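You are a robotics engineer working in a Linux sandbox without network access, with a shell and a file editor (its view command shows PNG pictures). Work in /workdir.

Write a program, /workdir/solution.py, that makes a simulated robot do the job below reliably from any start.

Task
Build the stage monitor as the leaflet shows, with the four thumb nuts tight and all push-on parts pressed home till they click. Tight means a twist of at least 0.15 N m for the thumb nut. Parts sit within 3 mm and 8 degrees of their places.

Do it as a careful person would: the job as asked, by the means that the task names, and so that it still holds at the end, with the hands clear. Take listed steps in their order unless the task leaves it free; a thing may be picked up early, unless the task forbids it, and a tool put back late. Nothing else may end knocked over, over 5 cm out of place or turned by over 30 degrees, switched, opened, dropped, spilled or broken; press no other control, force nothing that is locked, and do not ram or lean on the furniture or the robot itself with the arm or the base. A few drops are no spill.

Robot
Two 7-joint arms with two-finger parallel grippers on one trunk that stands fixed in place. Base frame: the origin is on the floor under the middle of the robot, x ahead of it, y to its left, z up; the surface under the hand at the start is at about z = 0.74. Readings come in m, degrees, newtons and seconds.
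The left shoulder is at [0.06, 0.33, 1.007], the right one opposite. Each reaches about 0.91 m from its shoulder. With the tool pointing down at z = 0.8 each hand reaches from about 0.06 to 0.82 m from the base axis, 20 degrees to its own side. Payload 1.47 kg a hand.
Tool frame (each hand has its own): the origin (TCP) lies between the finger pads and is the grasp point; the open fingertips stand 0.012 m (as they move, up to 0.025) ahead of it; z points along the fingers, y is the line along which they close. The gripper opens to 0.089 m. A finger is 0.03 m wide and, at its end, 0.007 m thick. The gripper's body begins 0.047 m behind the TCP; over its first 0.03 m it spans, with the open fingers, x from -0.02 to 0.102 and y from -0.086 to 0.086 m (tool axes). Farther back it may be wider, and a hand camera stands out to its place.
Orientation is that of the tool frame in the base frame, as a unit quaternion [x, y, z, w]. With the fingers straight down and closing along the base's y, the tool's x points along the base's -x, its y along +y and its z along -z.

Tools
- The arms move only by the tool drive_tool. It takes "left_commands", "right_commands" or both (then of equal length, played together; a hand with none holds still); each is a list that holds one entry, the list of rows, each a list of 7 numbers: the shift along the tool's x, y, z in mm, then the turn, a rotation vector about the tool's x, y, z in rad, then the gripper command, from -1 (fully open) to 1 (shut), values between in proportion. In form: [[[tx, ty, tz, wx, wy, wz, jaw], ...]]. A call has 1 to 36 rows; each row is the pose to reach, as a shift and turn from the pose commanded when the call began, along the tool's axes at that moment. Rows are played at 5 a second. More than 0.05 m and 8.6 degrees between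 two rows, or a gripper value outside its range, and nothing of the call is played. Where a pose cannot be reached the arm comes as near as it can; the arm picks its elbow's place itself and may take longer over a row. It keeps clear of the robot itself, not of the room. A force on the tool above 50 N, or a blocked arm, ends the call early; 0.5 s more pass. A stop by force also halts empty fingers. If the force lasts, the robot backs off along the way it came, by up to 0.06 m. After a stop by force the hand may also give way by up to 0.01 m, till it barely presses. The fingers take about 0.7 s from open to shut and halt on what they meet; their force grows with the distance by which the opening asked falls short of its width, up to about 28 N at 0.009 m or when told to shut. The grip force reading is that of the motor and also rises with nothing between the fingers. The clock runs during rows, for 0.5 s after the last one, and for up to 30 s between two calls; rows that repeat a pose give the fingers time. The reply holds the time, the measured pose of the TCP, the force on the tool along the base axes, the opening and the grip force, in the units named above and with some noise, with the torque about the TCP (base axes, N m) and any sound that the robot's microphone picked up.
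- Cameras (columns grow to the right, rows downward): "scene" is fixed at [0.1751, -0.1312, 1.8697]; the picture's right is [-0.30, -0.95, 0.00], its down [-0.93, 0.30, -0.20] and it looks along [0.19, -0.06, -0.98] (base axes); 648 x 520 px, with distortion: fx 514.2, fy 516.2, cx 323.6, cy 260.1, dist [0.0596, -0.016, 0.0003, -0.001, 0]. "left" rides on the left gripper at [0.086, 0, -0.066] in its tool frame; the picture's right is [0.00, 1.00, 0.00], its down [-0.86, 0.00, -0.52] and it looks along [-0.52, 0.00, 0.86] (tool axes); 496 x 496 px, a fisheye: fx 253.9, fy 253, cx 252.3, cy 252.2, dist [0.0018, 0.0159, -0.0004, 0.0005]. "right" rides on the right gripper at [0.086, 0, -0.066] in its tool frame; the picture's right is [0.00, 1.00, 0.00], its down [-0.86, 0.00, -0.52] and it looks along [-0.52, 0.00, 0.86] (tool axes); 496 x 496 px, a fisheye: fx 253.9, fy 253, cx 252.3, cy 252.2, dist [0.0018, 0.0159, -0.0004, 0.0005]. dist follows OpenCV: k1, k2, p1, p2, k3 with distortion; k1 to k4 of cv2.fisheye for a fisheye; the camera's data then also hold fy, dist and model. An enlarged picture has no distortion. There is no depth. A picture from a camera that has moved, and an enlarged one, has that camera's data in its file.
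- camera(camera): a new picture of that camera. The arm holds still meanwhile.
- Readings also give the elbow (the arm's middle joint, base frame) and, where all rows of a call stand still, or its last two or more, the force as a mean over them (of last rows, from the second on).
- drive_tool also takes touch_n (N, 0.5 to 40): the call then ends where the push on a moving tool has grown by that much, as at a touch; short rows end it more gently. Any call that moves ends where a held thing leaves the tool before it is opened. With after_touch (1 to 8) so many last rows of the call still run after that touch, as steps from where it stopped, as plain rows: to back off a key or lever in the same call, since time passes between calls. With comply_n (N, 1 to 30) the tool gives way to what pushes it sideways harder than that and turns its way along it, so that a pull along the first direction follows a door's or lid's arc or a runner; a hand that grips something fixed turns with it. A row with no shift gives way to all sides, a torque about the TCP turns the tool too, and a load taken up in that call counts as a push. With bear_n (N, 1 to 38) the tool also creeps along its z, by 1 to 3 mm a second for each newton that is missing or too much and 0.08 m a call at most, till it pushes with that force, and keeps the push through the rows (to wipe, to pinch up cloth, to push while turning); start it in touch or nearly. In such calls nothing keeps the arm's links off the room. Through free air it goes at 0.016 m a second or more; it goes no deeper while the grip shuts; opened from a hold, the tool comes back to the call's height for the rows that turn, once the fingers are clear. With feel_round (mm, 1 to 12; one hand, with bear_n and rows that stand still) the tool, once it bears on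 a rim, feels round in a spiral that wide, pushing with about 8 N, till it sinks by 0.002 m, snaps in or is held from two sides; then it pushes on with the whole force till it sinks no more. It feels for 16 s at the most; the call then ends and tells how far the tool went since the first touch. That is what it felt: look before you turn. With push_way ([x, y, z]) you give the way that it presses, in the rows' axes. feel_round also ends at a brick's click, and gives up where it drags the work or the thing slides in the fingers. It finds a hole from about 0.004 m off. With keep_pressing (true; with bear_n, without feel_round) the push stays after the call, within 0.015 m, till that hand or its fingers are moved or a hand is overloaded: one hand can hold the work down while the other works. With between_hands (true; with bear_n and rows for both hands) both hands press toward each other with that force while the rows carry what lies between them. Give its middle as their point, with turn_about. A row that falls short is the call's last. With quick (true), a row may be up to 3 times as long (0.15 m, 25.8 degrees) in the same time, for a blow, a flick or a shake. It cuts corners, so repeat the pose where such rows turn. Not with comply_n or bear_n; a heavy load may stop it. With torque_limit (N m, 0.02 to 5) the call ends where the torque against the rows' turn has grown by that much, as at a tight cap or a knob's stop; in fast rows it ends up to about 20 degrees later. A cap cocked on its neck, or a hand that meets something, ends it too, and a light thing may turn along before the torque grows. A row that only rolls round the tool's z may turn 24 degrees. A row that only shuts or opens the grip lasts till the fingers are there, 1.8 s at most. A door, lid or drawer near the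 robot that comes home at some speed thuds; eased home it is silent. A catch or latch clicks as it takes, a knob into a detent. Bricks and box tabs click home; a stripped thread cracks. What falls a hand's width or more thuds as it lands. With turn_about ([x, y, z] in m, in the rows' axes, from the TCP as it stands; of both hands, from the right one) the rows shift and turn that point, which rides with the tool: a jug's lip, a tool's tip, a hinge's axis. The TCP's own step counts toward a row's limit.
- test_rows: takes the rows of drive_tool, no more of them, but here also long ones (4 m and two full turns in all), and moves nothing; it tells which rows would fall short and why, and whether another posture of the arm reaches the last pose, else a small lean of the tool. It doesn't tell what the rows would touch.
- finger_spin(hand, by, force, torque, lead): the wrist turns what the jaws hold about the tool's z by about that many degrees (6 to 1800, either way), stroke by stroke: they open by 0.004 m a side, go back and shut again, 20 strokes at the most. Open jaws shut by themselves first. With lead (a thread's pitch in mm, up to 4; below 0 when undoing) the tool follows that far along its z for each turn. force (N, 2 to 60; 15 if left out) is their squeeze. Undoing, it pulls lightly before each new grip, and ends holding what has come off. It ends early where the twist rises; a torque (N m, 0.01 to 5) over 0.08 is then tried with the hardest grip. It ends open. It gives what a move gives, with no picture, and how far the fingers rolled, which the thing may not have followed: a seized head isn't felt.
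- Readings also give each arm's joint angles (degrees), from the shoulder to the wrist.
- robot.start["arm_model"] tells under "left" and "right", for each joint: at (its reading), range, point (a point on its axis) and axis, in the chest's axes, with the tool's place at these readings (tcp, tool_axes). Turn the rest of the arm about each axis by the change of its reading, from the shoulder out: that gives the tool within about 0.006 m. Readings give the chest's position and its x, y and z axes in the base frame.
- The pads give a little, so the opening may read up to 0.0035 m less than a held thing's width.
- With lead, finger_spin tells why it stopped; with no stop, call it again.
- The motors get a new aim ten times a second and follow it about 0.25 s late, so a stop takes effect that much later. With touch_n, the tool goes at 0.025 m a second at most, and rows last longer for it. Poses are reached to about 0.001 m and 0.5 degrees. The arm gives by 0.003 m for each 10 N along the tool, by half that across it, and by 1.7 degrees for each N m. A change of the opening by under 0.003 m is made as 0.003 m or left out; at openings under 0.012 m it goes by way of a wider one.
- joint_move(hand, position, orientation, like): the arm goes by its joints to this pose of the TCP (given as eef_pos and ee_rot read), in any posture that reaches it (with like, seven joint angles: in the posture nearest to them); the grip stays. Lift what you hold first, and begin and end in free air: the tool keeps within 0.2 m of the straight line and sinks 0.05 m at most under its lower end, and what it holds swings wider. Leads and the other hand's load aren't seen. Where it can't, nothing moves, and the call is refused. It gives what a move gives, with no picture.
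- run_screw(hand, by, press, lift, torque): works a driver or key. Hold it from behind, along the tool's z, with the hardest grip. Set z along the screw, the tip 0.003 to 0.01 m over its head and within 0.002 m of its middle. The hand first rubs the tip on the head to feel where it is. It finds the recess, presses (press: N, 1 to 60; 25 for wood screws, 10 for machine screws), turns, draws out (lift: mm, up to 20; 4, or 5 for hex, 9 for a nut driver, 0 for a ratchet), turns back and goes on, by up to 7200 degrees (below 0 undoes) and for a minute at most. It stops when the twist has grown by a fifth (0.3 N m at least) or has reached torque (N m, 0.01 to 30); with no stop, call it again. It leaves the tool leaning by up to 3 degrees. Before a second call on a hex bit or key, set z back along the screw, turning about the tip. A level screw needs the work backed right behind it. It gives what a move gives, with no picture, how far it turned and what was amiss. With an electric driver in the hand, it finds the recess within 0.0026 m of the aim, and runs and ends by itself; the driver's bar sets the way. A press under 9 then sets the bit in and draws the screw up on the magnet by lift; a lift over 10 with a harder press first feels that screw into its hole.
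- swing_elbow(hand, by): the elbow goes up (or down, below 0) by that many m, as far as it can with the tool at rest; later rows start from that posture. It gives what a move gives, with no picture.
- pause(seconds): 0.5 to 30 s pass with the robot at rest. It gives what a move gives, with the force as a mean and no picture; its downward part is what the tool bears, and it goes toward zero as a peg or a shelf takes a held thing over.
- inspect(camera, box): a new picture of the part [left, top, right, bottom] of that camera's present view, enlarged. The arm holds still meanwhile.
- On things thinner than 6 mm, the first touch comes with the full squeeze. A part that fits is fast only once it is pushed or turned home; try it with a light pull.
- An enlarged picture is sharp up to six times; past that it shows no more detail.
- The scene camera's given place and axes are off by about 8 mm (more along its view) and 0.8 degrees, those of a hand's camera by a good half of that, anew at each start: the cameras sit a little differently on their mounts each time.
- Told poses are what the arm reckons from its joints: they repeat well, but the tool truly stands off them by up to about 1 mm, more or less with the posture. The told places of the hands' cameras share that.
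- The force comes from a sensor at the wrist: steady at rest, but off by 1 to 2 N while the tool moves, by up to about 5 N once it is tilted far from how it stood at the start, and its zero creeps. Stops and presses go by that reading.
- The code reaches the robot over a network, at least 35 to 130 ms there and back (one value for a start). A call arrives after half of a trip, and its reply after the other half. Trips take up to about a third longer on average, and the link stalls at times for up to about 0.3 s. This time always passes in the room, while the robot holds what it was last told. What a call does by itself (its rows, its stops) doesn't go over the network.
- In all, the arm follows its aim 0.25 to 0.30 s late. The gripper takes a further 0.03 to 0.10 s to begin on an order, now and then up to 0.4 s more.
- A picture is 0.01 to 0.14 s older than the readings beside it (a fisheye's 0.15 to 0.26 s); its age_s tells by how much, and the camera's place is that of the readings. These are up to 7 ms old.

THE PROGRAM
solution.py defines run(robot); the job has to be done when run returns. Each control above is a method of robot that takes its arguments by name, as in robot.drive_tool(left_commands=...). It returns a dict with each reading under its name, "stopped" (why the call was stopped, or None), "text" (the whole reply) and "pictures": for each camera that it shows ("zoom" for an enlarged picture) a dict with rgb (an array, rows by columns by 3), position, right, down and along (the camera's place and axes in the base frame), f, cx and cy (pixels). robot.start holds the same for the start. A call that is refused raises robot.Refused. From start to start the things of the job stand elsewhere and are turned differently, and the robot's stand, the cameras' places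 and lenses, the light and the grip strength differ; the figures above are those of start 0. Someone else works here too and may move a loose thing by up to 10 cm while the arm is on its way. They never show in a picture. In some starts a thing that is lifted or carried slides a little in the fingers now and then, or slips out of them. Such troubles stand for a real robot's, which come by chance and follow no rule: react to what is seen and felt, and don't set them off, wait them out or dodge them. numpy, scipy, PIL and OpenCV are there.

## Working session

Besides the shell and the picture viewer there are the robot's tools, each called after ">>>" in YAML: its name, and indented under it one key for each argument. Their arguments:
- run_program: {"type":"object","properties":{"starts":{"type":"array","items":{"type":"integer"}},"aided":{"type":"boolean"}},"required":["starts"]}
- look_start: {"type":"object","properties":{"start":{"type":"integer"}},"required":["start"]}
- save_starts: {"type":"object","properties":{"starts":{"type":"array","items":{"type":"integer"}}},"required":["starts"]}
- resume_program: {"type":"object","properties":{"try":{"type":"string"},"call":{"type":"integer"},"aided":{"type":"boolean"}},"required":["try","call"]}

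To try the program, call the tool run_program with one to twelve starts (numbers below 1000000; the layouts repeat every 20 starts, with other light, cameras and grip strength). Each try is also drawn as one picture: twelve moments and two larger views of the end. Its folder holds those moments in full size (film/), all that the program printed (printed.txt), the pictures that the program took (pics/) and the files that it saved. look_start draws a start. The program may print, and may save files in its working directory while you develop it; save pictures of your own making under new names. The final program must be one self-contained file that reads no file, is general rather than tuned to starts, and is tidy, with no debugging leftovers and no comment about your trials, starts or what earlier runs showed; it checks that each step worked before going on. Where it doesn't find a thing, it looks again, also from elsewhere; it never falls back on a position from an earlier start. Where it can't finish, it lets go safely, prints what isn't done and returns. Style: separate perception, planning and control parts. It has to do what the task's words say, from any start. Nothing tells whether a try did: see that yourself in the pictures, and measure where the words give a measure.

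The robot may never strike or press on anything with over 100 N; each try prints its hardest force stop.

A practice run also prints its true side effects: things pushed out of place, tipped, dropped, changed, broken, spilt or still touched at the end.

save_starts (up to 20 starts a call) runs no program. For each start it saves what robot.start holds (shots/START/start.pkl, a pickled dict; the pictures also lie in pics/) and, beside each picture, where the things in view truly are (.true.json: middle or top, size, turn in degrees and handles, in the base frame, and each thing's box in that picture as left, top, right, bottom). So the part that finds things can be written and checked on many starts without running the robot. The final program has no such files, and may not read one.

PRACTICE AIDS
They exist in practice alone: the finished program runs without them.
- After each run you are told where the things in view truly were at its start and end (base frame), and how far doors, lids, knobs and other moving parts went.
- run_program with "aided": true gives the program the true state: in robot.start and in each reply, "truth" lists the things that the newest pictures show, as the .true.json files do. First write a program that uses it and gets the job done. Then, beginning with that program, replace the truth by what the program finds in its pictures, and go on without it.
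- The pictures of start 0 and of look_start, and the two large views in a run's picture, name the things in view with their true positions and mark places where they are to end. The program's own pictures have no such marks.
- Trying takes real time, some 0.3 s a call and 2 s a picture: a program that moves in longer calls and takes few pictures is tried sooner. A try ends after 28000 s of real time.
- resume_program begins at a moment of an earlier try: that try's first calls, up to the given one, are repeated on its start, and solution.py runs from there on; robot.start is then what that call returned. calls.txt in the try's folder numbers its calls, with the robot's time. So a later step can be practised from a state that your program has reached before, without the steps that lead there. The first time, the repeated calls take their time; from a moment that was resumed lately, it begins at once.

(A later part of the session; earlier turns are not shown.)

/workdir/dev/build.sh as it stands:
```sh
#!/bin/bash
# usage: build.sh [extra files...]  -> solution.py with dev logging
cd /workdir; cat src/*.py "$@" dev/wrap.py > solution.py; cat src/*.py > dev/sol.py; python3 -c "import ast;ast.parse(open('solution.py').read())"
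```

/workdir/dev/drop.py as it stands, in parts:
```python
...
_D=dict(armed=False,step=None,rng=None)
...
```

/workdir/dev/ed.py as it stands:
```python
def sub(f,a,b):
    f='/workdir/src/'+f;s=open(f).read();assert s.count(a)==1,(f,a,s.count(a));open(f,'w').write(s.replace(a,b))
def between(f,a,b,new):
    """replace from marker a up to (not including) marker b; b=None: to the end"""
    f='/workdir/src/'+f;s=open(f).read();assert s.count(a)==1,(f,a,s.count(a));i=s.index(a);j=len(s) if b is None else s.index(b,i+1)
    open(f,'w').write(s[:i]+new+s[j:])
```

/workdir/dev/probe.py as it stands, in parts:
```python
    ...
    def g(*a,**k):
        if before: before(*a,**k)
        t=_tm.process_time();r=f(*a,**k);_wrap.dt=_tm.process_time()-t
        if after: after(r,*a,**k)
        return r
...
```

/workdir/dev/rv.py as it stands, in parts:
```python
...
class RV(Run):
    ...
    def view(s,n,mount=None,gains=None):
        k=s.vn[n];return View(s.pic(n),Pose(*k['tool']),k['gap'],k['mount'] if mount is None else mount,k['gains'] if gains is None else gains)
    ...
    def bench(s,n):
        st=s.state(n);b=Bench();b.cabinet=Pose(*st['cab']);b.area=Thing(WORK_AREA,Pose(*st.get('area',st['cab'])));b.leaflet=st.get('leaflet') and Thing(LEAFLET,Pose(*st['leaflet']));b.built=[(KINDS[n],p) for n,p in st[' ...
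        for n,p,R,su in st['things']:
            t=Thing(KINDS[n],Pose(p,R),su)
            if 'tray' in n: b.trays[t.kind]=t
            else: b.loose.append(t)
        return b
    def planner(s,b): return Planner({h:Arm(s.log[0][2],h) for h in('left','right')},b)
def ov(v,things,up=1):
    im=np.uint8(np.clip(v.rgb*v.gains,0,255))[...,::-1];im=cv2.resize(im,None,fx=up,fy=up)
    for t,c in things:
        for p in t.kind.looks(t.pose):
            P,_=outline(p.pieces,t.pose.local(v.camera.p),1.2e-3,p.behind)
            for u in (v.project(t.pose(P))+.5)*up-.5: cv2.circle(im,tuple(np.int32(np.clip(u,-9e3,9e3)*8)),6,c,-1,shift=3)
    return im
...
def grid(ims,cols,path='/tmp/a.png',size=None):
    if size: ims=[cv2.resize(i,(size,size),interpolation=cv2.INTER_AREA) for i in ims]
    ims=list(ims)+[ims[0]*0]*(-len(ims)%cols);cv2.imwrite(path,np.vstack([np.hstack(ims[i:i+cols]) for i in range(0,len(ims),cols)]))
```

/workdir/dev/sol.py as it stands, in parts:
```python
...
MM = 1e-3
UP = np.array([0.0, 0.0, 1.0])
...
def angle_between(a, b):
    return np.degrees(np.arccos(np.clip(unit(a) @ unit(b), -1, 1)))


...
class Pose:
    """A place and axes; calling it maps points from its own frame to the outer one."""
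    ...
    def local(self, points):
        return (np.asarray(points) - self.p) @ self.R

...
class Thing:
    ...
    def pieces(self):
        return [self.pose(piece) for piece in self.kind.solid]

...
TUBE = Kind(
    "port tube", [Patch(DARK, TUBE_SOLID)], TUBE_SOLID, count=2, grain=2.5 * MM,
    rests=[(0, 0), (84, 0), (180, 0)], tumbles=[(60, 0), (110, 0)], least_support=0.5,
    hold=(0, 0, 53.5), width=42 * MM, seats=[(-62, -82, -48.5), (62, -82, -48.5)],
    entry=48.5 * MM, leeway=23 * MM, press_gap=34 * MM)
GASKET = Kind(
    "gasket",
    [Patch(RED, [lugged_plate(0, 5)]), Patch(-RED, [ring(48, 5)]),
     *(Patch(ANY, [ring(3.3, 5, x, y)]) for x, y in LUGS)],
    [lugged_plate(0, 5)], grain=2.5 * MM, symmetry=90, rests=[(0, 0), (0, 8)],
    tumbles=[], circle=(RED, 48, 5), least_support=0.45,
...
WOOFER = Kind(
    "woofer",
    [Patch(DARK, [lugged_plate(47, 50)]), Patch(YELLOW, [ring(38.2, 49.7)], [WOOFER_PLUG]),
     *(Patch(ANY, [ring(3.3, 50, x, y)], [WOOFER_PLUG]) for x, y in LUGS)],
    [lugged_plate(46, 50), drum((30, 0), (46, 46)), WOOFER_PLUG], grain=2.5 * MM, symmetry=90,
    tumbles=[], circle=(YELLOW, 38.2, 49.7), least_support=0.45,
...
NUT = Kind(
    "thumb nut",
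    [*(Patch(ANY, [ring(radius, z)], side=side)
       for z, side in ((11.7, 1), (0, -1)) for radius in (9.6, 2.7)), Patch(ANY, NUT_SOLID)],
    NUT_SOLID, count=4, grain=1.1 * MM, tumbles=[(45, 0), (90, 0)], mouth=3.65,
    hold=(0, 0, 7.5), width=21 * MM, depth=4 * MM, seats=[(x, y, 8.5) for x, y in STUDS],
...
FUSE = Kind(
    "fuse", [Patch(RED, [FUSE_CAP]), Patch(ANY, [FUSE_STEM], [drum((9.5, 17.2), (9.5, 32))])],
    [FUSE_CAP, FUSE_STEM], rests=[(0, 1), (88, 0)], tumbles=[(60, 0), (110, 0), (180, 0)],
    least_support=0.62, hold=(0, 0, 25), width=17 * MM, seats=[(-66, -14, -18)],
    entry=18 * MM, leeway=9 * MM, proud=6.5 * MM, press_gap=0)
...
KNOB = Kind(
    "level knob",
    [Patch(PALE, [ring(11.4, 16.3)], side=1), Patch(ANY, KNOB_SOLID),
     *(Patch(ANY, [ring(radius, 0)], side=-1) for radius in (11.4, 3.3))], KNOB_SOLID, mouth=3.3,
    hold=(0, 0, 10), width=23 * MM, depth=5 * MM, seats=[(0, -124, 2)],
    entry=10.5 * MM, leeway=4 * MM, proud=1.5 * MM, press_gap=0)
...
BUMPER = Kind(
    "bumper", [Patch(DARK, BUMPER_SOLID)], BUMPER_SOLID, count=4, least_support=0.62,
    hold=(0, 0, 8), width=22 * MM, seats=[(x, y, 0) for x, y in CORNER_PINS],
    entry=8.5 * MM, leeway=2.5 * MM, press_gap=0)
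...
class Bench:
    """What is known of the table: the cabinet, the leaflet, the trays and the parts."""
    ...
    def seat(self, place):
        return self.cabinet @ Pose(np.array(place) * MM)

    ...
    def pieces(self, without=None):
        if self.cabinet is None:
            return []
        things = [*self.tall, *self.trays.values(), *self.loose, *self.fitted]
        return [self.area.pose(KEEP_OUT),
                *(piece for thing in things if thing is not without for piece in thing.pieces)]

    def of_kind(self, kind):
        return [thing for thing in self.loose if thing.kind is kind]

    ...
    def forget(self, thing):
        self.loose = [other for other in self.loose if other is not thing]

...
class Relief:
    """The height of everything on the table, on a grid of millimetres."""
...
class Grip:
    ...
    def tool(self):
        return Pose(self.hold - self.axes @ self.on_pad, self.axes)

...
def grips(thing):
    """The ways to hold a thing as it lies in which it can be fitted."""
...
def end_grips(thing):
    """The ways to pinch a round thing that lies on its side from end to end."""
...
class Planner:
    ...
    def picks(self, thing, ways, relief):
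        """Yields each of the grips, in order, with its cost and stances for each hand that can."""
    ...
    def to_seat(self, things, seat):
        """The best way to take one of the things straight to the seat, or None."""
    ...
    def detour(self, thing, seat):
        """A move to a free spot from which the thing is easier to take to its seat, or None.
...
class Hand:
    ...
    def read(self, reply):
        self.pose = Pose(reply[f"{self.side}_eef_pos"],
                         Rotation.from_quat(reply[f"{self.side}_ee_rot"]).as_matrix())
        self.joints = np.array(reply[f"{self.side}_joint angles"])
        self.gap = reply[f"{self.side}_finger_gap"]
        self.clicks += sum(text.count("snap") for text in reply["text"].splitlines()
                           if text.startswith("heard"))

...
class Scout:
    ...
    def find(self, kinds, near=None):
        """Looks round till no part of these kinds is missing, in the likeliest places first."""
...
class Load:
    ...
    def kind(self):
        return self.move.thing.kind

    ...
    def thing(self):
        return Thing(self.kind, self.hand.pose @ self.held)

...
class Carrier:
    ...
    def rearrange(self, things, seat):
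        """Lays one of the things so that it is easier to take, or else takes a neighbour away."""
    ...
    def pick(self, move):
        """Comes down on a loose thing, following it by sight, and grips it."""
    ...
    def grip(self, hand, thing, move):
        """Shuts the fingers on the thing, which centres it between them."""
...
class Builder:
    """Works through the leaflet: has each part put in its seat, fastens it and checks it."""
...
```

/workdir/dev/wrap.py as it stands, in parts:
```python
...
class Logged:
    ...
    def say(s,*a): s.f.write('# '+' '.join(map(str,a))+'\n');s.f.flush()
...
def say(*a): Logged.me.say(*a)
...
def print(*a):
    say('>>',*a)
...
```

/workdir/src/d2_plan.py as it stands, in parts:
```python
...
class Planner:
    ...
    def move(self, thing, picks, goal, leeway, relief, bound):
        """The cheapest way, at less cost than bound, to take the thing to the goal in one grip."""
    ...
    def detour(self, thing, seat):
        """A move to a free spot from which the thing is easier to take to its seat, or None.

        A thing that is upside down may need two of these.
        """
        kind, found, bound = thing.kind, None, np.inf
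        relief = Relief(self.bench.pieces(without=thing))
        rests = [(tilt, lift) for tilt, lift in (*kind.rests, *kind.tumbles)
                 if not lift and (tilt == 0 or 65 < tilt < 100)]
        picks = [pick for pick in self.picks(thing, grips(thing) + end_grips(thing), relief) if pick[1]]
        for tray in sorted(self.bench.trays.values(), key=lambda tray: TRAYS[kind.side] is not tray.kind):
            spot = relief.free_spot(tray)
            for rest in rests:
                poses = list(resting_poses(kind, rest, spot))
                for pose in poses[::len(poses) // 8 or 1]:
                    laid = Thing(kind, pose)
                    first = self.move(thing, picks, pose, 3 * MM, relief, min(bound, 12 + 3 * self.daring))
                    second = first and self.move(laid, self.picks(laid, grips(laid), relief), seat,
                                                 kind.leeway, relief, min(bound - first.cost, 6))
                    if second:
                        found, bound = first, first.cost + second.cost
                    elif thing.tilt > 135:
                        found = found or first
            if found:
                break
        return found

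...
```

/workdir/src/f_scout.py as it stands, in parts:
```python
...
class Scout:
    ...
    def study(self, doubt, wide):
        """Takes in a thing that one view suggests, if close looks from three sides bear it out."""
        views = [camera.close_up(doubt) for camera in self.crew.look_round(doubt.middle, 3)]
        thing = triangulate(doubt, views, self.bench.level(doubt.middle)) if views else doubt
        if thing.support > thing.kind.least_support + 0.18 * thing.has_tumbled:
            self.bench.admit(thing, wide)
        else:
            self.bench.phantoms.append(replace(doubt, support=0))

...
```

```bash
cd /workdir && cat > /tmp/e3.py <<'E'
from ed import *
sub('f_scout.py','''        if thing.support > thing.kind.least_support + 0.18 * thing.has_tumbled:
''','''        unlikely = thing.has_tumbled and not thing.kind.circle
        if thing.support > thing.kind.least_support + 0.18 * unlikely:
''')
E
dev/py /tmp/e3.py; dev/build.sh dev/probe.py; grep -a -n -E "admit port|no hand|DROPPED port" runs/020_start81/log.txt | head; grep -a -n -E "admit guard|no hand|DROPPED guard" runs/020_start86/log.txt | head -8; cat > /tmp/v7.py <<'E'
from rv import *
import time
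def d(m): return m and 'side %s cost %.1f grip %.1f pick tilt %.0f put tilt %.0f lift %.1f/%.1f aim t%.0f'%(m.pick.side,m.cost,m.grip.cost,angle_between(m.pick.tool.axis,-UP),angle_between(m.put.tool.axis,-UP),m.pick.lift*1e3,m.put.lift*1e3,Thing(m.thing.kind,m.aim).tilt)
r=RV('020_start81')
for n in range(221,270):
    b=r.bench(n);ts=b.of_kind(TUBE)
    if any(t.tilt>30 for t in ts) and len(ts)+len(b.built)==2: break
print(n,[(np.round(b.cabinet.local(t.middle),3),np.round(t.pose.axis,2)) for t in ts], [(x.kind.name,np.round(b.cabinet.local(x.middle),3)) for x in b.loose if np.linalg.norm(x.middle-ts[0].middle)<.12])
pl=r.planner(b);t=ts[0]
rel=Relief(b.pieces(without=t))
print([(g.width,g.offset,g.depth,len(p)) for g,p in pl.picks(t,grips(t)+end_grips(t),rel) if p][:10])
w=[m for m in sorted(r.vn) if m>=221][:8]
grid([cv2.resize(ov(r.view(m),[(t,(0,255,0))]),(400,400)) for m in w],4)
# flips
for s in (60,63,64,71):
    r=RV(f'019_start{s}');b=r.bench(150);pl=r.planner(b)
    for K in (NUT,KNOB):
        t=b.of_kind(K)[0];b.forget(t);u=t.reversed;b.loose.append(u);t0=time.time()
        m=pl.to_seat([u],b.seat(K.seats[0]));print(s,K.name,'direct',d(m));m=pl.detour(u,b.seat(K.seats[0]));print('   detour',d(m),'%.0fs'%(time.time()-t0))
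E
dev/py /tmp/v7.py
```

```text
59:# DROPPED port tube [586 -503 855] t0 s1.00 row 6 gap 0.0
146:# DROPPED port tube [554 -402 870] t55 s1.00 row 12 gap 0.0
161:# admit port tube [517 -412 768] t93 s0.87
163:# >> port tube: no hand can get a grip on it
174:# admit port tube [517 -412 768] t93 s0.88
176:# >> port tube: no hand can get a grip on it
187:# admit port tube [517 -412 768] t93 s0.87
189:# >> port tube: no hand can get a grip on it
200:# admit port tube [517 -412 768] t93 s0.88
202:# >> port tube: no hand can get a grip on it
1051:# DROPPED guard bar [539 -216 899] t0 s1.00 row 10 gap 0.0
1067:# admit guard bar [540 -193 850] t78 s0.70
1141:# >> guard bar: no hand can get a grip on it
1153:# admit guard bar [527 -194 849] t78 s0.63
1155:# >> guard bar: no hand can get a grip on it
1166:# admit guard bar [527 -194 849] t79 s0.64
1168:# >> guard bar: no hand can get a grip on it
1179:# admit guard bar [527 -194 850] t79 s0.61Traceback (most recent call last):
  File "/tmp/v7.py", line 8, in <module>
    print(n,[(np.round(b.cabinet.local(t.middle),3),np.round(t.pose.axis,2)) for t in ts], [(x.kind.name,np.round(b.cabinet.local(x.middle),3)) for x in b.loose if np.linalg.norm(x.middle-ts[0].middle)<.12])
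                                                                                                                                                                                            ~~^^^
IndexError: list index out of range
```

View /tmp/a.png

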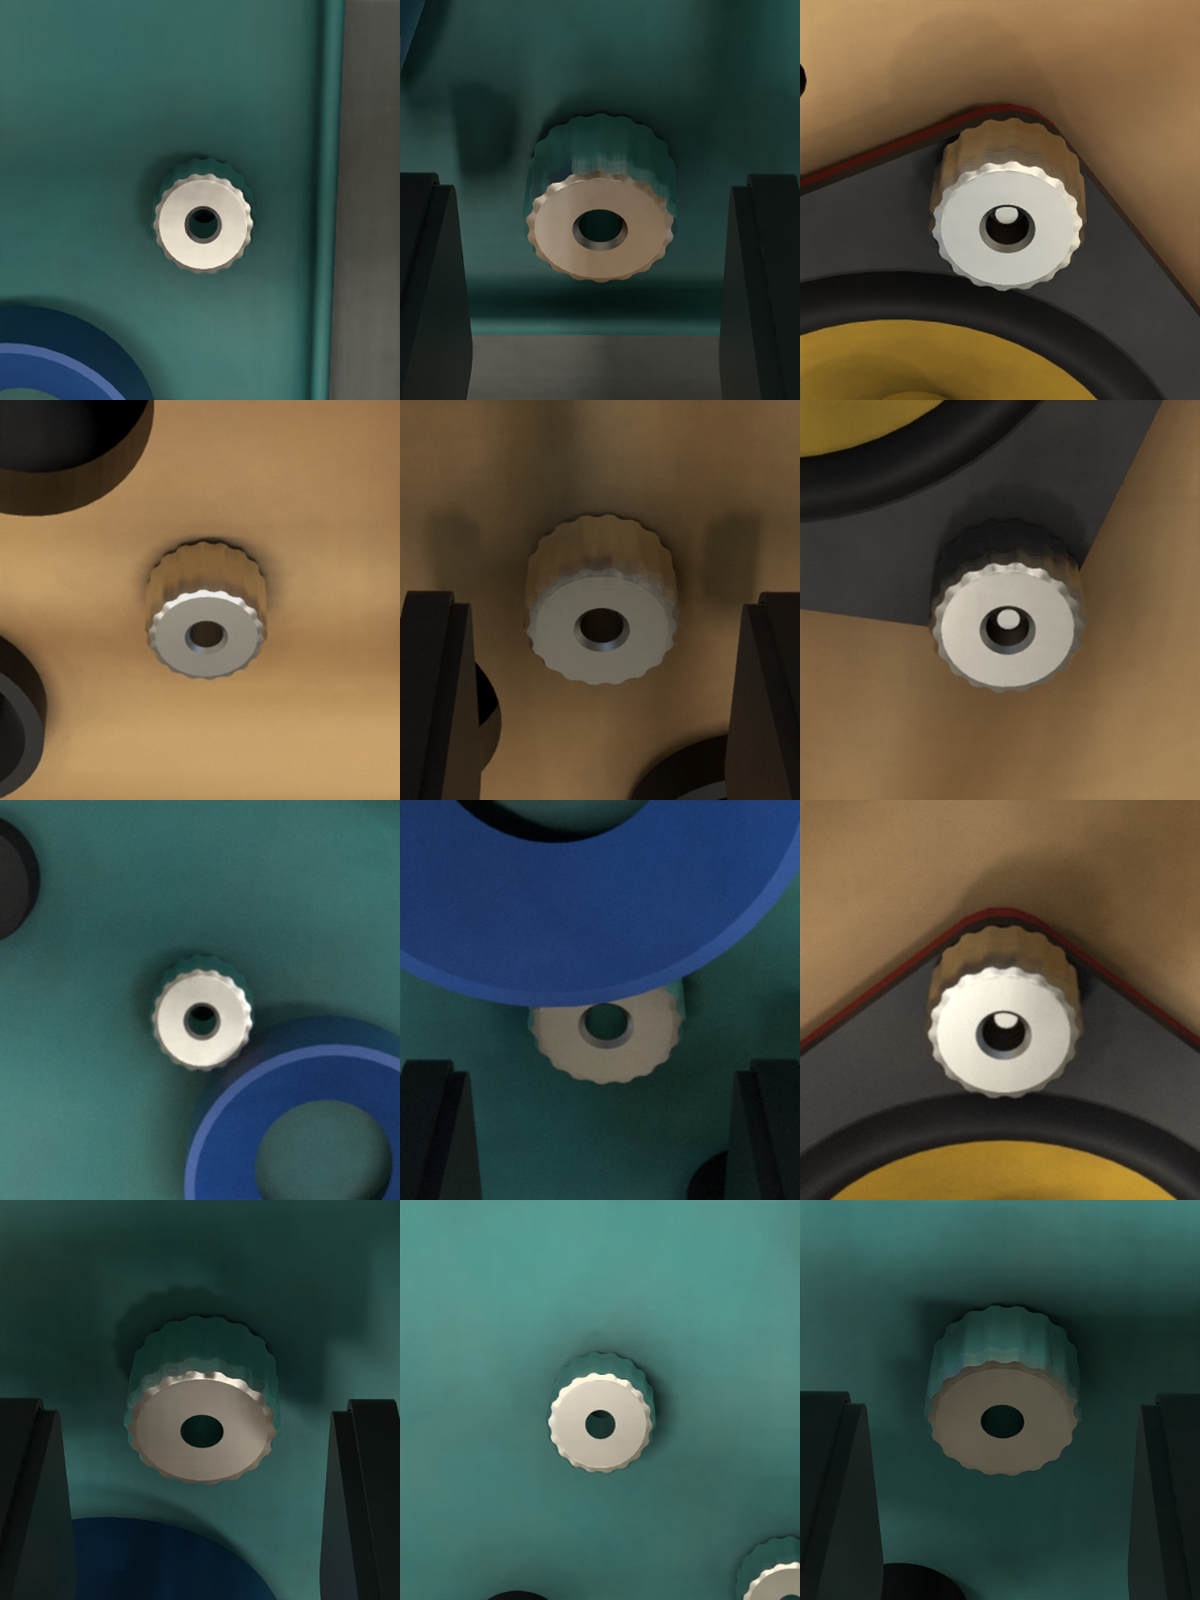

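```bash
cd /workdir && python3 - <<'E'
s=open('/tmp/v7.py').read()
a=s.index("for n in range(221,270)");b=s.index("print(n,[(np")
s=s[:a]+'''m,k=max([(m,k) for m,k in r.adj if 221<m<250 and k['kind']=='port tube' and len(k['views'])==3],key=lambda x:x[1]['s'] if 's' in x[1] else 0)
n=m;b=r.bench(n);ts=[Thing(TUBE,Pose(*k['b']))];b.loose+=ts
'''+s[b:]
open('/tmp/v7.py','w').write(s)
E
dev/py /tmp/v7.py
```

```text
Traceback (most recent call last):
  File "/tmp/v7.py", line 5, in <module>
    m,k=max([(m,k) for m,k in r.adj if 221<m<250 and k['kind']=='port tube' and len(k['views'])==3],key=lambda x:x[1]['s'] if 's' in x[1] else 0)
        ~~~^^^^^^^^^^^^^^^^^^^^^^^^^^^^^^^^^^^^^^^^^^^^^^^^^^^^^^^^^^^^^^^^^^^^^^^^^^^^^^^^^^^^^^^^^^^^^^^^^^^^^^^^^^^^^^^^^^^^^^^^^^^^^^^^^^^^^^
ValueError: max() iterable argument is empty
```

```bash
cd /workdir && cat dev/probe.py | head -70; sed -n 146,163p runs/020_start81/log.txt | cut -c1-200
```

```text
# ---------------------------------------------------------------- dev probes
import base64 as _b64
def _f(v,n=1): return '['+' '.join('%.*f'%(n,x) for x in v)+']'
def _pp(P): return (P.p.copy(),P.R.copy())
def _wrap(owner,name,after=None,before=None):
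    f=owner[name] if isinstance(owner,dict) else getattr(owner,name)
    def g(*a,**k):
        if before: before(*a,**k)
        t=_tm.process_time();r=f(*a,**k);_wrap.dt=_tm.process_time()-t
        if after: after(r,*a,**k)
        return r
    if isinstance(owner,dict): owner[name]=g
    else: setattr(owner,name,g)
def _viewinit(r,v,picture,tool,gap,mount,gains):
    v.n=Logged.me.n;note('view',tool=_pp(tool),gap=gap,mount=np.array(mount),gains=np.array(gains))
_wrap(View,'__init__',_viewinit)
_last=[]
def _adj(r,thing,views,pivot,spread,reach):
    import sys
    k=2
    while sys._getframe(k).f_code.co_name in('refine','<listcomp>','<genexpr>','best','g'): k+=1
    who=sys._getframe(k).f_code.co_name
    if who!='triangulate': note('adjust',who=who,kind=thing.kind.name,views=[v.n for v in views],a=_pp(thing.pose),b=_pp(r.pose),pivot=_pp(pivot),spread=spread,reach=reach,support=r.support)
    _last.append(r)
    if who in('identify','check','search_racks','triangulate','shows_seated','find_tray'): return
    x=pivot.inverse()@r.pose@thing.pose.inverse()@pivot
    say(who,thing.kind.name,[v.n for v in views],'s%.2f'%r.support,_f(x.p*1e3),_f(Rotation.from_matrix(x.R).as_rotvec(degrees=True)),'at',_f(r.middle*1e3),'t%.0f'%r.tilt)
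_wrap(globals(),'adjust',_adj)
def _seated(r,b,c,kind,place):
    off=lambda t:b.seat(place).local(t.middle)-kind.middle
    t=max(_last,key=lambda t:t.support-np.hypot(*off(t)[:2])/.02);say('seated',kind.name,Logged.me.n,r,'s%.2f'%t.support,_f(off(t)*1e3),'t%.1f'%t.tilt)
_wrap(Bench,'shows_seated',_seated,lambda *a:_last.clear())
_td=lambda t:'%s %s t%.0f s%.2f'%(t.kind.name,_f(t.middle*1e3,0),t.tilt,t.support)
def _tri(r,t,views,level):
    say('study',_td(t),[v.n for v in views],'->',_td(r),'%.1fs'%_wrap.dt);note('study',kind=t.kind.name,a=_pp(t.pose),b=_pp(r.pose),views=[v.n for v in views],level=level,support=r.support)
_wrap(globals(),'triangulate',_tri)
_wrap(Bench,'admit',before=lambda b,t,v:b.built and say('admit',_td(t)))
_wrap(globals(),'calibrate',lambda r,*a:say('calib',_f(r[0][:3]*1e3),_f(np.degrees(r[0][3:]),2),_f(r[1].p*1e3),'%.2f'%r[1].heading,_f(r[2],2)))
_wrap(globals(),'find_leaflet',lambda r,*a:say('board',r and (_f(r.pose.p,3),round(r.pose.heading))))
_wrap(Scout,'search',lambda r,s,kinds,c,centre,thorough:say('search',_f(centre,2),'%.0fs'%_wrap.dt,'missing',[k.name for k in SEARCH_ORDER if s.bench.missing(k)],'weak',[_td(t) for t in s.bench.loose if t.support<.65]))
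def _desc(m):
    return '%s %s t%.0f c%.1f(g%.1f p%.1f u%.1f) gap%.0f h%.0f/%.0f t%.0f/%.0f lift%.1f'%(m.pick.side[0],_f(m.thing.middle*1e3,0),m.thing.tilt,m.cost,m.grip.cost,m.pick.cost,m.put.cost,m.grip.gap*1e3,m.pick.tool.heading,m.put.tool.heading,angle_between(m.pick.tool.axis,-UP),angle_between(m.put.tool.axis,-UP),m.put.lift*1e3)
_wrap(Carrier,'pick',before=lambda s,m:say('PICK',_desc(m)))
_wrap(Carrier,'set_down',before=lambda s,p,j:say('SETDOWN',_f(p.p*1e3)))
def _state(s):
    b=s.bench
    return dict(cab=_pp(b.cabinet),area=_pp(b.area.pose),things=[(t.kind.name,*_pp(t.pose),t.support) for t in [*b.trays.values(),*b.loose]],leaflet=b.leaflet and _pp(b.leaflet.pose),built=[(k.name,p) for k,p in b.built],
      hands={n:(h.camera.mount,h.camera.gains,h.jaw,h.parked) for n,h in s.crew.hands.items()})
def _fit(s,kind,place): say('====',kind.name,place,'call',Logged.me.n,'t %.0f'%Logged.me.t);note('state',**_state(s));Logged.me.save(False)
_wrap(Builder,'fit',before=_fit)
_wrap(Builder,'gauge',lambda r,s,h,home:say('gauge %.1f'%(r*1e3),'clicks',s.crew.clicks-s.clicks_before))
def _feel(r,h,goal,force,step=0): 
    if r or force<8: say('   feel',force,'short %.1f'%((h.pose.p[2]-goal.p[2])*1e3),'side',_f((h.pose.p-goal.p)[:2]*1e3),'T' if r else '')
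_wrap(Hand,'feel',_feel)
def _letgo(c):
    say('LETGO',_td(c.load.thing),'above aim %.1f'%((c.load.thing.pose.p[2]-c.load.move.aim.p[2])*1e3))
_wrap(Carrier,'let_go',before=_letgo)
RESUME=None
def _restore(scout):
    st=_pk.loads(_b64.b64decode(RESUME));b=scout.bench;K={k.name:k for k in [*LEAFLET_ORDER,*TRAYS.values()]}
    b.cabinet=Pose(*st['cab']);b.area=Thing(WORK_AREA,Pose(*st['area']));b.leaflet=st['leaflet'] and Thing(LEAFLET,Pose(*st['leaflet']));b.built=[(K[n],p) for n,p in st['built']]
    for n,p,R,s in st['things']:
        t=Thing(K[n],Pose(p,R),s)
        if 'tray' in n: b.trays[t.kind]=t
        else: b.loose.append(t)
    for n,(m,g,j,p) in st['hands'].items():
        h=scout.crew.hands[n];h.camera.mount,h.camera.gains,h.jaw,h.parked=m,g,j,p
    scout.calibrated=set(TRAYS);done=list(b.built)
# DROPPED port tube [554 -402 870] t55 s1.00 row 12 gap 0.0
# >> port tube: dropped on purpose
# LETGO port tube [554 -402 870] t55 s1.00 above aim 62.4
217 273 r drive p [553.4, -423.2, 905.4] h-112 t18 F [0, 0, 0] gap 51.7   
218 276 r drive p [553.4, -422.8, 945.6] h-112 t18 F [0, -1, 0] gap 51.7 {'touch_n': 15}  
# ==== port tube (62, -82, -48.5) call 218 t 276
219 278 r joint p [573.4, -402.2, 995.3] h180 t0 F [-1, -1, 0] gap 51.7   
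220 279 r pause p [573.5, -402.3, 995.2] h-180 t0 F [-1, -1, 0] gap 51.7 {'seconds': 0.5}  
246 292 r joint p [481.9, -404.0, 960.5] h-180 t16 F [0, -1, 0] gap 51.7   
247 293 r pause p [482.1, -403.9, 960.8] h-180 t16 F [0, -1, 0] gap 51.7 {'seconds': 0.5}  
250 298 r joint p [506.9, -430.3, 955.4] h60 t0 F [0, -1, 0] gap 51.7   
251 299 r pause p [506.8, -430.4, 955.5] h60 t0 F [0, -1, 0] gap 51.7 {'seconds': 0.5}  
254 303 r joint p [506.7, -396.2, 955.0] h-60 t0 F [0, -1, 0] gap 51.7   
255 304 r pause p [506.6, -396.3, 955.0] h-60 t0 F [0, 0, 0] gap 51.7 {'seconds': 0.5}  
# study port tube [516 -414 764] t79 s0.87 [249, 253, 257] -> port tube [517 -412 768] t93 s0.87 4.2s
# admit port tube [517 -412 768] t93 s0.87
# search [0.55 -0.40 0.74] 14s missing [] weak []
# >> port tube: no hand can get a grip on it
```

```bash
cd /workdir && python3 - <<'E'
import re
s=open('/tmp/v7.py').read()
a=s.index("m,k=max(");b=s.index("n=m;b=")
s=s[:a]+"m,k=[(m,k) for m,t,k in r.notes if t=='study' and m==257][0]\n"+s[b:]
open('/tmp/v7.py','w').write(s)
E
dev/py /tmp/v7.py
```

```text
257 [(array([-0.02, -0.21, -0.07]), array([-0.33, -0.94, -0.06]))] [('horn', array([ 0.02, -0.25, -0.08])), ('thumb nut', array([-0.06, -0.23, -0.09])), ('bumper', array([-0.1 , -0.26, -0.09])), ('port tube', array([-0.02, -0.21, -0.07]))]
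[]
60 thumb nut direct None
   detour None 7s
60 level knob direct None
   detour side right cost 9.9 grip 7.6 pick tilt 55 put tilt 35 lift 0.4/2.7 aim t90 11s
63 thumb nut direct None
   detour None 7s
63 level knob direct None
   detour side right cost 9.3 grip 7.6 pick tilt 55 put tilt 35 lift 0.4/2.7 aim t90 14s
64 thumb nut direct None
   detour None 7s
64 level knob direct None
   detour side right cost 9.3 grip 7.6 pick tilt 55 put tilt 35 lift 0.4/2.7 aim t90 17s
71 thumb nut direct None
   detour None 8s
71 level knob direct None
   detour None 4s
```

View /tmp/a.png

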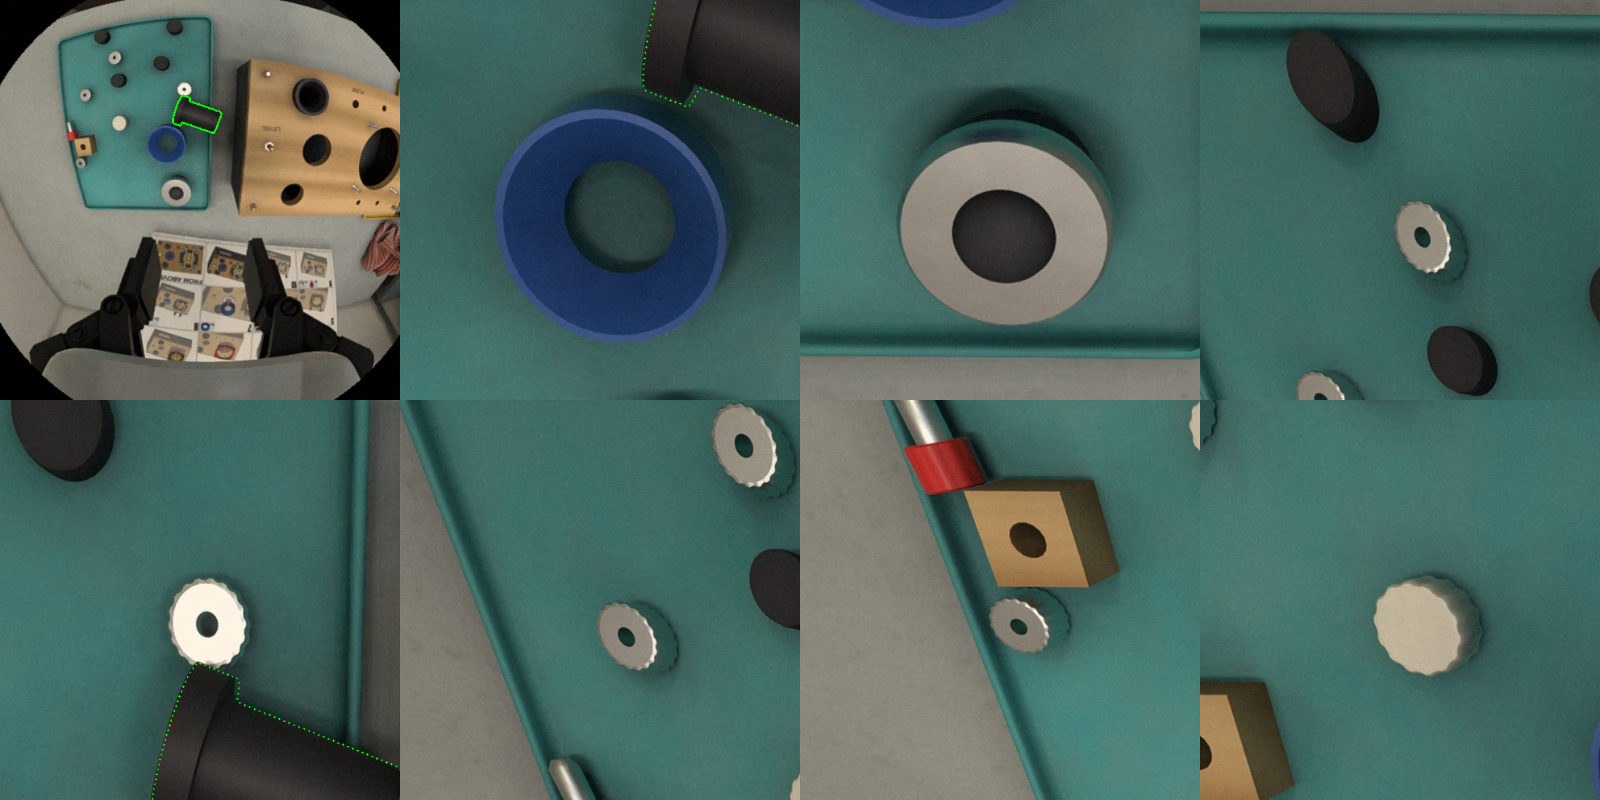

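```bash
cd /workdir && cat > /tmp/e4.py <<'E'
from ed import *
sub('d2_plan.py','''        picks = [pick for pick in self.picks(thing, grips(thing) + end_grips(thing), relief) if pick[1]]
''','''        picks = [pick for pick in self.picks(thing, grips(thing) + end_grips(thing), relief) if pick[1]]
        leeway = (12 if kind.mouth and thing.tilt > 135 else 3) * MM  # small beside the leaning pads
''')
sub('d2_plan.py','self.move(thing, picks, pose, 3 * MM, relief,','self.move(thing, picks, pose, leeway, relief,')
E
dev/py /tmp/e4.py; dev/build.sh dev/probe.py; python3 - <<'E'
s=open('/tmp/v7.py').read()
s=s.replace("w=[m for m in sorted","""for o in b.loose:
    if np.linalg.norm(o.middle-t.middle)<o.kind.size+t.kind.size+.01 and o is not t:
        t0=time.time();print(o.kind.name,d(pl.detour(o,b.seat(o.kind.seats[0]))),time.time()-t0)
        b2=r.bench(n);b2.loose=[x for x in b.loose if x is not o];p2=r.planner(b2);print('  then',d(p2.to_seat([t],b.seat(TUBE.seats[1]))),d(p2.detour(t,b.seat(TUBE.seats[1]))))
w=[m for m in sorted""").replace("(60,63,64,71)","(60,63,64,71,72,75)")
s=s.replace("print('   detour',d(m),","print('   detour',d(m),m and (m.grip.offset,m.grip.depth),")
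open('/tmp/v7.py','w').write(s)
E
dev/py /tmp/v7.py
```

```text
257 [(array([-0.02, -0.21, -0.07]), array([-0.33, -0.94, -0.06]))] [('horn', array([ 0.02, -0.25, -0.08])), ('thumb nut', array([-0.06, -0.23, -0.09])), ('bumper', array([-0.1 , -0.26, -0.09])), ('port tube', array([-0.02, -0.21, -0.07]))]
[]
horn side right cost 0.0 grip 0.0 pick tilt 0 put tilt 0 lift 0.0/0.0 aim t0 4.013030052185059
  then side right cost 1.2 grip 0.1 pick tilt 15 put tilt 78 lift 0.0/11.4 aim t0 side right cost 0.8 grip 0.3 pick tilt 21 put tilt 72 lift 0.0/0.0 aim t0
thumb nut side right cost 2.0 grip 1.5 pick tilt 0 put tilt 0 lift 0.0/0.0 aim t0 2.276278257369995
  then None None
60 thumb nut direct None
   detour side right cost 9.6 grip 6.7 pick tilt 55 put tilt 35 lift 0.7/6.9 aim t90 (-0.011, 0.0015) 16s
60 level knob direct None
   detour side right cost 6.2 grip 4.5 pick tilt 25 put tilt 65 lift 0.0/6.6 aim t90 (0.004, 0.0002999999999999999) 10s
63 thumb nut direct None
   detour side right cost 9.8 grip 5.5 pick tilt 40 put tilt 50 lift 0.3/11.7 aim t90 (-0.011, 0.0015) 8s
63 level knob direct None
   detour side right cost 5.8 grip 4.5 pick tilt 25 put tilt 65 lift 0.0/11.4 aim t90 (0.004, 0.0002999999999999999) 11s
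64 thumb nut direct None
   detour side right cost 7.5 grip 5.5 pick tilt 40 put tilt 50 lift 0.3/11.7 aim t90 (-0.011, 0.0015) 14s
64 level knob direct None
   detour side right cost 5.3 grip 3.5 pick tilt 25 put tilt 65 lift 0.0/11.2 aim t90 (0.008, 0.0025) 14s
71 thumb nut direct None
   detour side right cost 7.5 grip 4.5 pick tilt 25 put tilt 65 lift 0.7/7.7 aim t90 (0.004, -0.0007000000000000001) 11s
71 level knob direct None
   detour side right cost 10.1 grip 5.1 pick tilt 25 put tilt 65 lift 0.0/10.3 aim t90 (0.008, 0.0002999999999999999) 5s
72 thumb nut direct None
   detour side right cost 6.2 grip 3.7 pick tilt 18 put tilt 72 lift 0.7/11.3 aim t90 (0.0, -0.0007000000000000001) 14s
72 level knob direct None
   detour side right cost 5.5 grip 3.5 pick tilt 25 put tilt 65 lift 0.0/11.2 aim t90 (0.008, 0.0025) 14s
75 thumb nut direct None
   detour side right cost 8.5 grip 5.5 pick tilt 40 put tilt 50 lift 0.4/11.7 aim t90 (-0.011, 0.0015) 9s
75 level knob direct None
   detour side right cost 6.2 grip 4.5 pick tilt 25 put tilt 65 lift 0.0/11.1 aim t90 (0.004, 0.0002999999999999999) 11s
```

```bash
cd /workdir && cat > dev/spoil.py <<'E'

# ---------------------------------------------------------------- dev: turn parts over on purpose
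_is_rev=is_reversed
_MODE=[None]
def is_reversed(thing,view):
    r=_is_rev(thing,view)
    if thing.kind.mouth: say('reversed?',r,'t%.0f'%thing.tilt,'slant %.0f'%angle_between(thing.pose.axis,view.camera.p-thing.middle),'mode',_MODE[0])
    return {None:r,'blind':False,'wrong':not r}[_MODE[0]]
def _spoil(s,kind,place):
    b,c=s.bench,s.carrier;_D['step']=len(b.built),kind.name
    if _D['rng'] is None: _D['rng']=np.random.default_rng(1)
    s.scout.find([kind],None);t=b.of_kind(kind)[0];b.forget(t);u=t.reversed;b.loose.append(u);_MODE[0]='blind'
    c.rearrange([u],b.seat(place));say('SPOILT lying')
    if _D['rng'].random()<.35: return
    for _ in range(3):
        ly=[t for t in b.of_kind(kind) if 45<t.tilt<135]
        if not ly: return
        _MODE[0]='wrong'
        try: c.rearrange(ly,b.seat(place));say('SPOILT flat');return
        except Mishap as m:
            say('spoil',m)
            if 'other way' not in str(m): raise
_fit0=Builder.fit;_spoilt=set()
def _fit1(s,kind,place):
    if kind.mouth and kind not in _spoilt:
        _spoilt.add(kind)
        try: _spoil(s,kind,place)
        finally: _MODE[0]=None
        s.bench.loose=[t for t in s.bench.loose if t.kind is not kind or t.tilt<135]
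        if kind is NUT:
            odd=min(s.bench.of_kind(NUT),key=lambda t:np.linalg.norm(t.middle-s.carrier.last_seen));_ok=Bench.of_kind
            s.bench.of_kind=lambda k:[t for t in _ok(s.bench,k) if k is not NUT or np.linalg.norm(t.middle-s.carrier.last_seen)<.05] or _ok(s.bench,k)
    r=_fit0(s,kind,place)
    s.bench.__dict__.pop('of_kind',None)
    return r
Builder.fit=_fit1
_init0=Builder.__init__
def _init1(s,robot):
    _init0(s,robot);s.to_do=[st for K in PLAN for st in s.to_do if st[0] is K]
Builder.__init__=_init1
E
cat > /tmp/x.py <<'E'
Builder.TRIES=7;WALL=5000;DROP_P={'gasket':.8,'woofer':.8,'thumb nut':.5,'bumper':.8,'fuse':.7,'level knob':0}
PLAN=[GASKET,WOOFER,NUT,KNOB,BUMPER,FUSE]
E
dev/build.sh dev/probe.py dev/drop.py dev/spoil.py /tmp/x.py; sed -n 70,90p dev/probe.py; cat dev/wrap.py | head -70
```

```text
    scout.calibrated=set(TRAYS);done=list(b.built)
    f=Builder.fit
    Builder.fit=lambda s,k,p:None if (k,p) in done else f(s,k,p)
_gb=Scout.get_bearings
Scout.get_bearings=lambda s:_restore(s) if RESUME else _gb(s)


# ---------------------------------------------------------------- dev logging
import pickle as _pk, time as _tm, traceback as _tb
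class Logged:
    def __init__(s,r):
        s._r=r;s.start=r.start;s.Refused=r.Refused;s.n=0;s.t=r.start['t'];s.log=[('start',{},s.strip(r.start))];s.f=open('log.txt','w');s.w0=_tm.time();s.notes=[]
        Logged.me=s
    def strip(s,r):
        o={k:v for k,v in r.items() if k!='pictures'}
        o['pictures']={c:{k:v for k,v in p.items() if k!='rgb'} for c,p in r.get('pictures',{}).items()}
        return o
    def say(s,*a): s.f.write('# '+' '.join(map(str,a))+'\n');s.f.flush()
    def note(s,tag,**kw): s.notes.append((s.n,tag,kw))
    def save(s,end=True):
        _pk.dump((s.log,s.notes),open('log.pkl','wb'));end and s.say('wall %.0f sim %.0f calls %d'%(_tm.time()-s.w0,s.t,s.n))
    def __getattr__(s,k):
        def f(**kw):
            try: r=getattr(s._r,k)(**kw)
            except s.Refused as e:
                s.say('REFUSED',k,str(e)[:300]);raise
            s.n+=1;s.t=r.get('t',s.t);s.log.append((k,kw,s.strip(r)))
            if k not in('camera','inspect'):
                h=kw.get('hand') or ('left' if 'left_commands' in kw else 'right')
                ex=[l[:200] for l in r['text'].split('\n') if not l.startswith(('left_','right_','chest','t:','stops so far','stopped in row','truth')) and 'joints allow' not in l]
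                st=r['stopped'];st='' if not st else 'TOUCH' if 'changed' in st else st[:110]
                R=Rotation.from_quat(r[h+'_ee_rot']).as_matrix() if h+'_ee_rot' in r else None
                if R is not None: s.f.write('%d %.0f %s %s p %s h%.0f t%.0f F %s gap %.1f %s %s %s\n'%(s.n,s.t,h[0],k[:5],np.round(np.array(r[h+'_eef_pos'])*1e3,1).tolist(),bearing(R[:,0]),angle_between(R[:,2],-UP),np.round(r[h+'_contact_force']).astype(int).tolist(),r[h+'_finger_gap']*1e3,{a:b for a,b in kw.items() if a not in('hand','position','orientation','like','left_commands','right_commands')} or '',st,ex or ''));s.f.flush()
            return r
        return f
def say(*a): Logged.me.say(*a)
def note(tag,**kw): Logged.me.note(tag,**kw)
_inner=run
_print=print
def print(*a):
    say('>>',*a)
def run(robot):
    robot=Logged(robot)
    try: _inner(robot)
    except Exception:
        say(_tb.format_exc());_print(_tb.format_exc())
    finally: robot.save()
```

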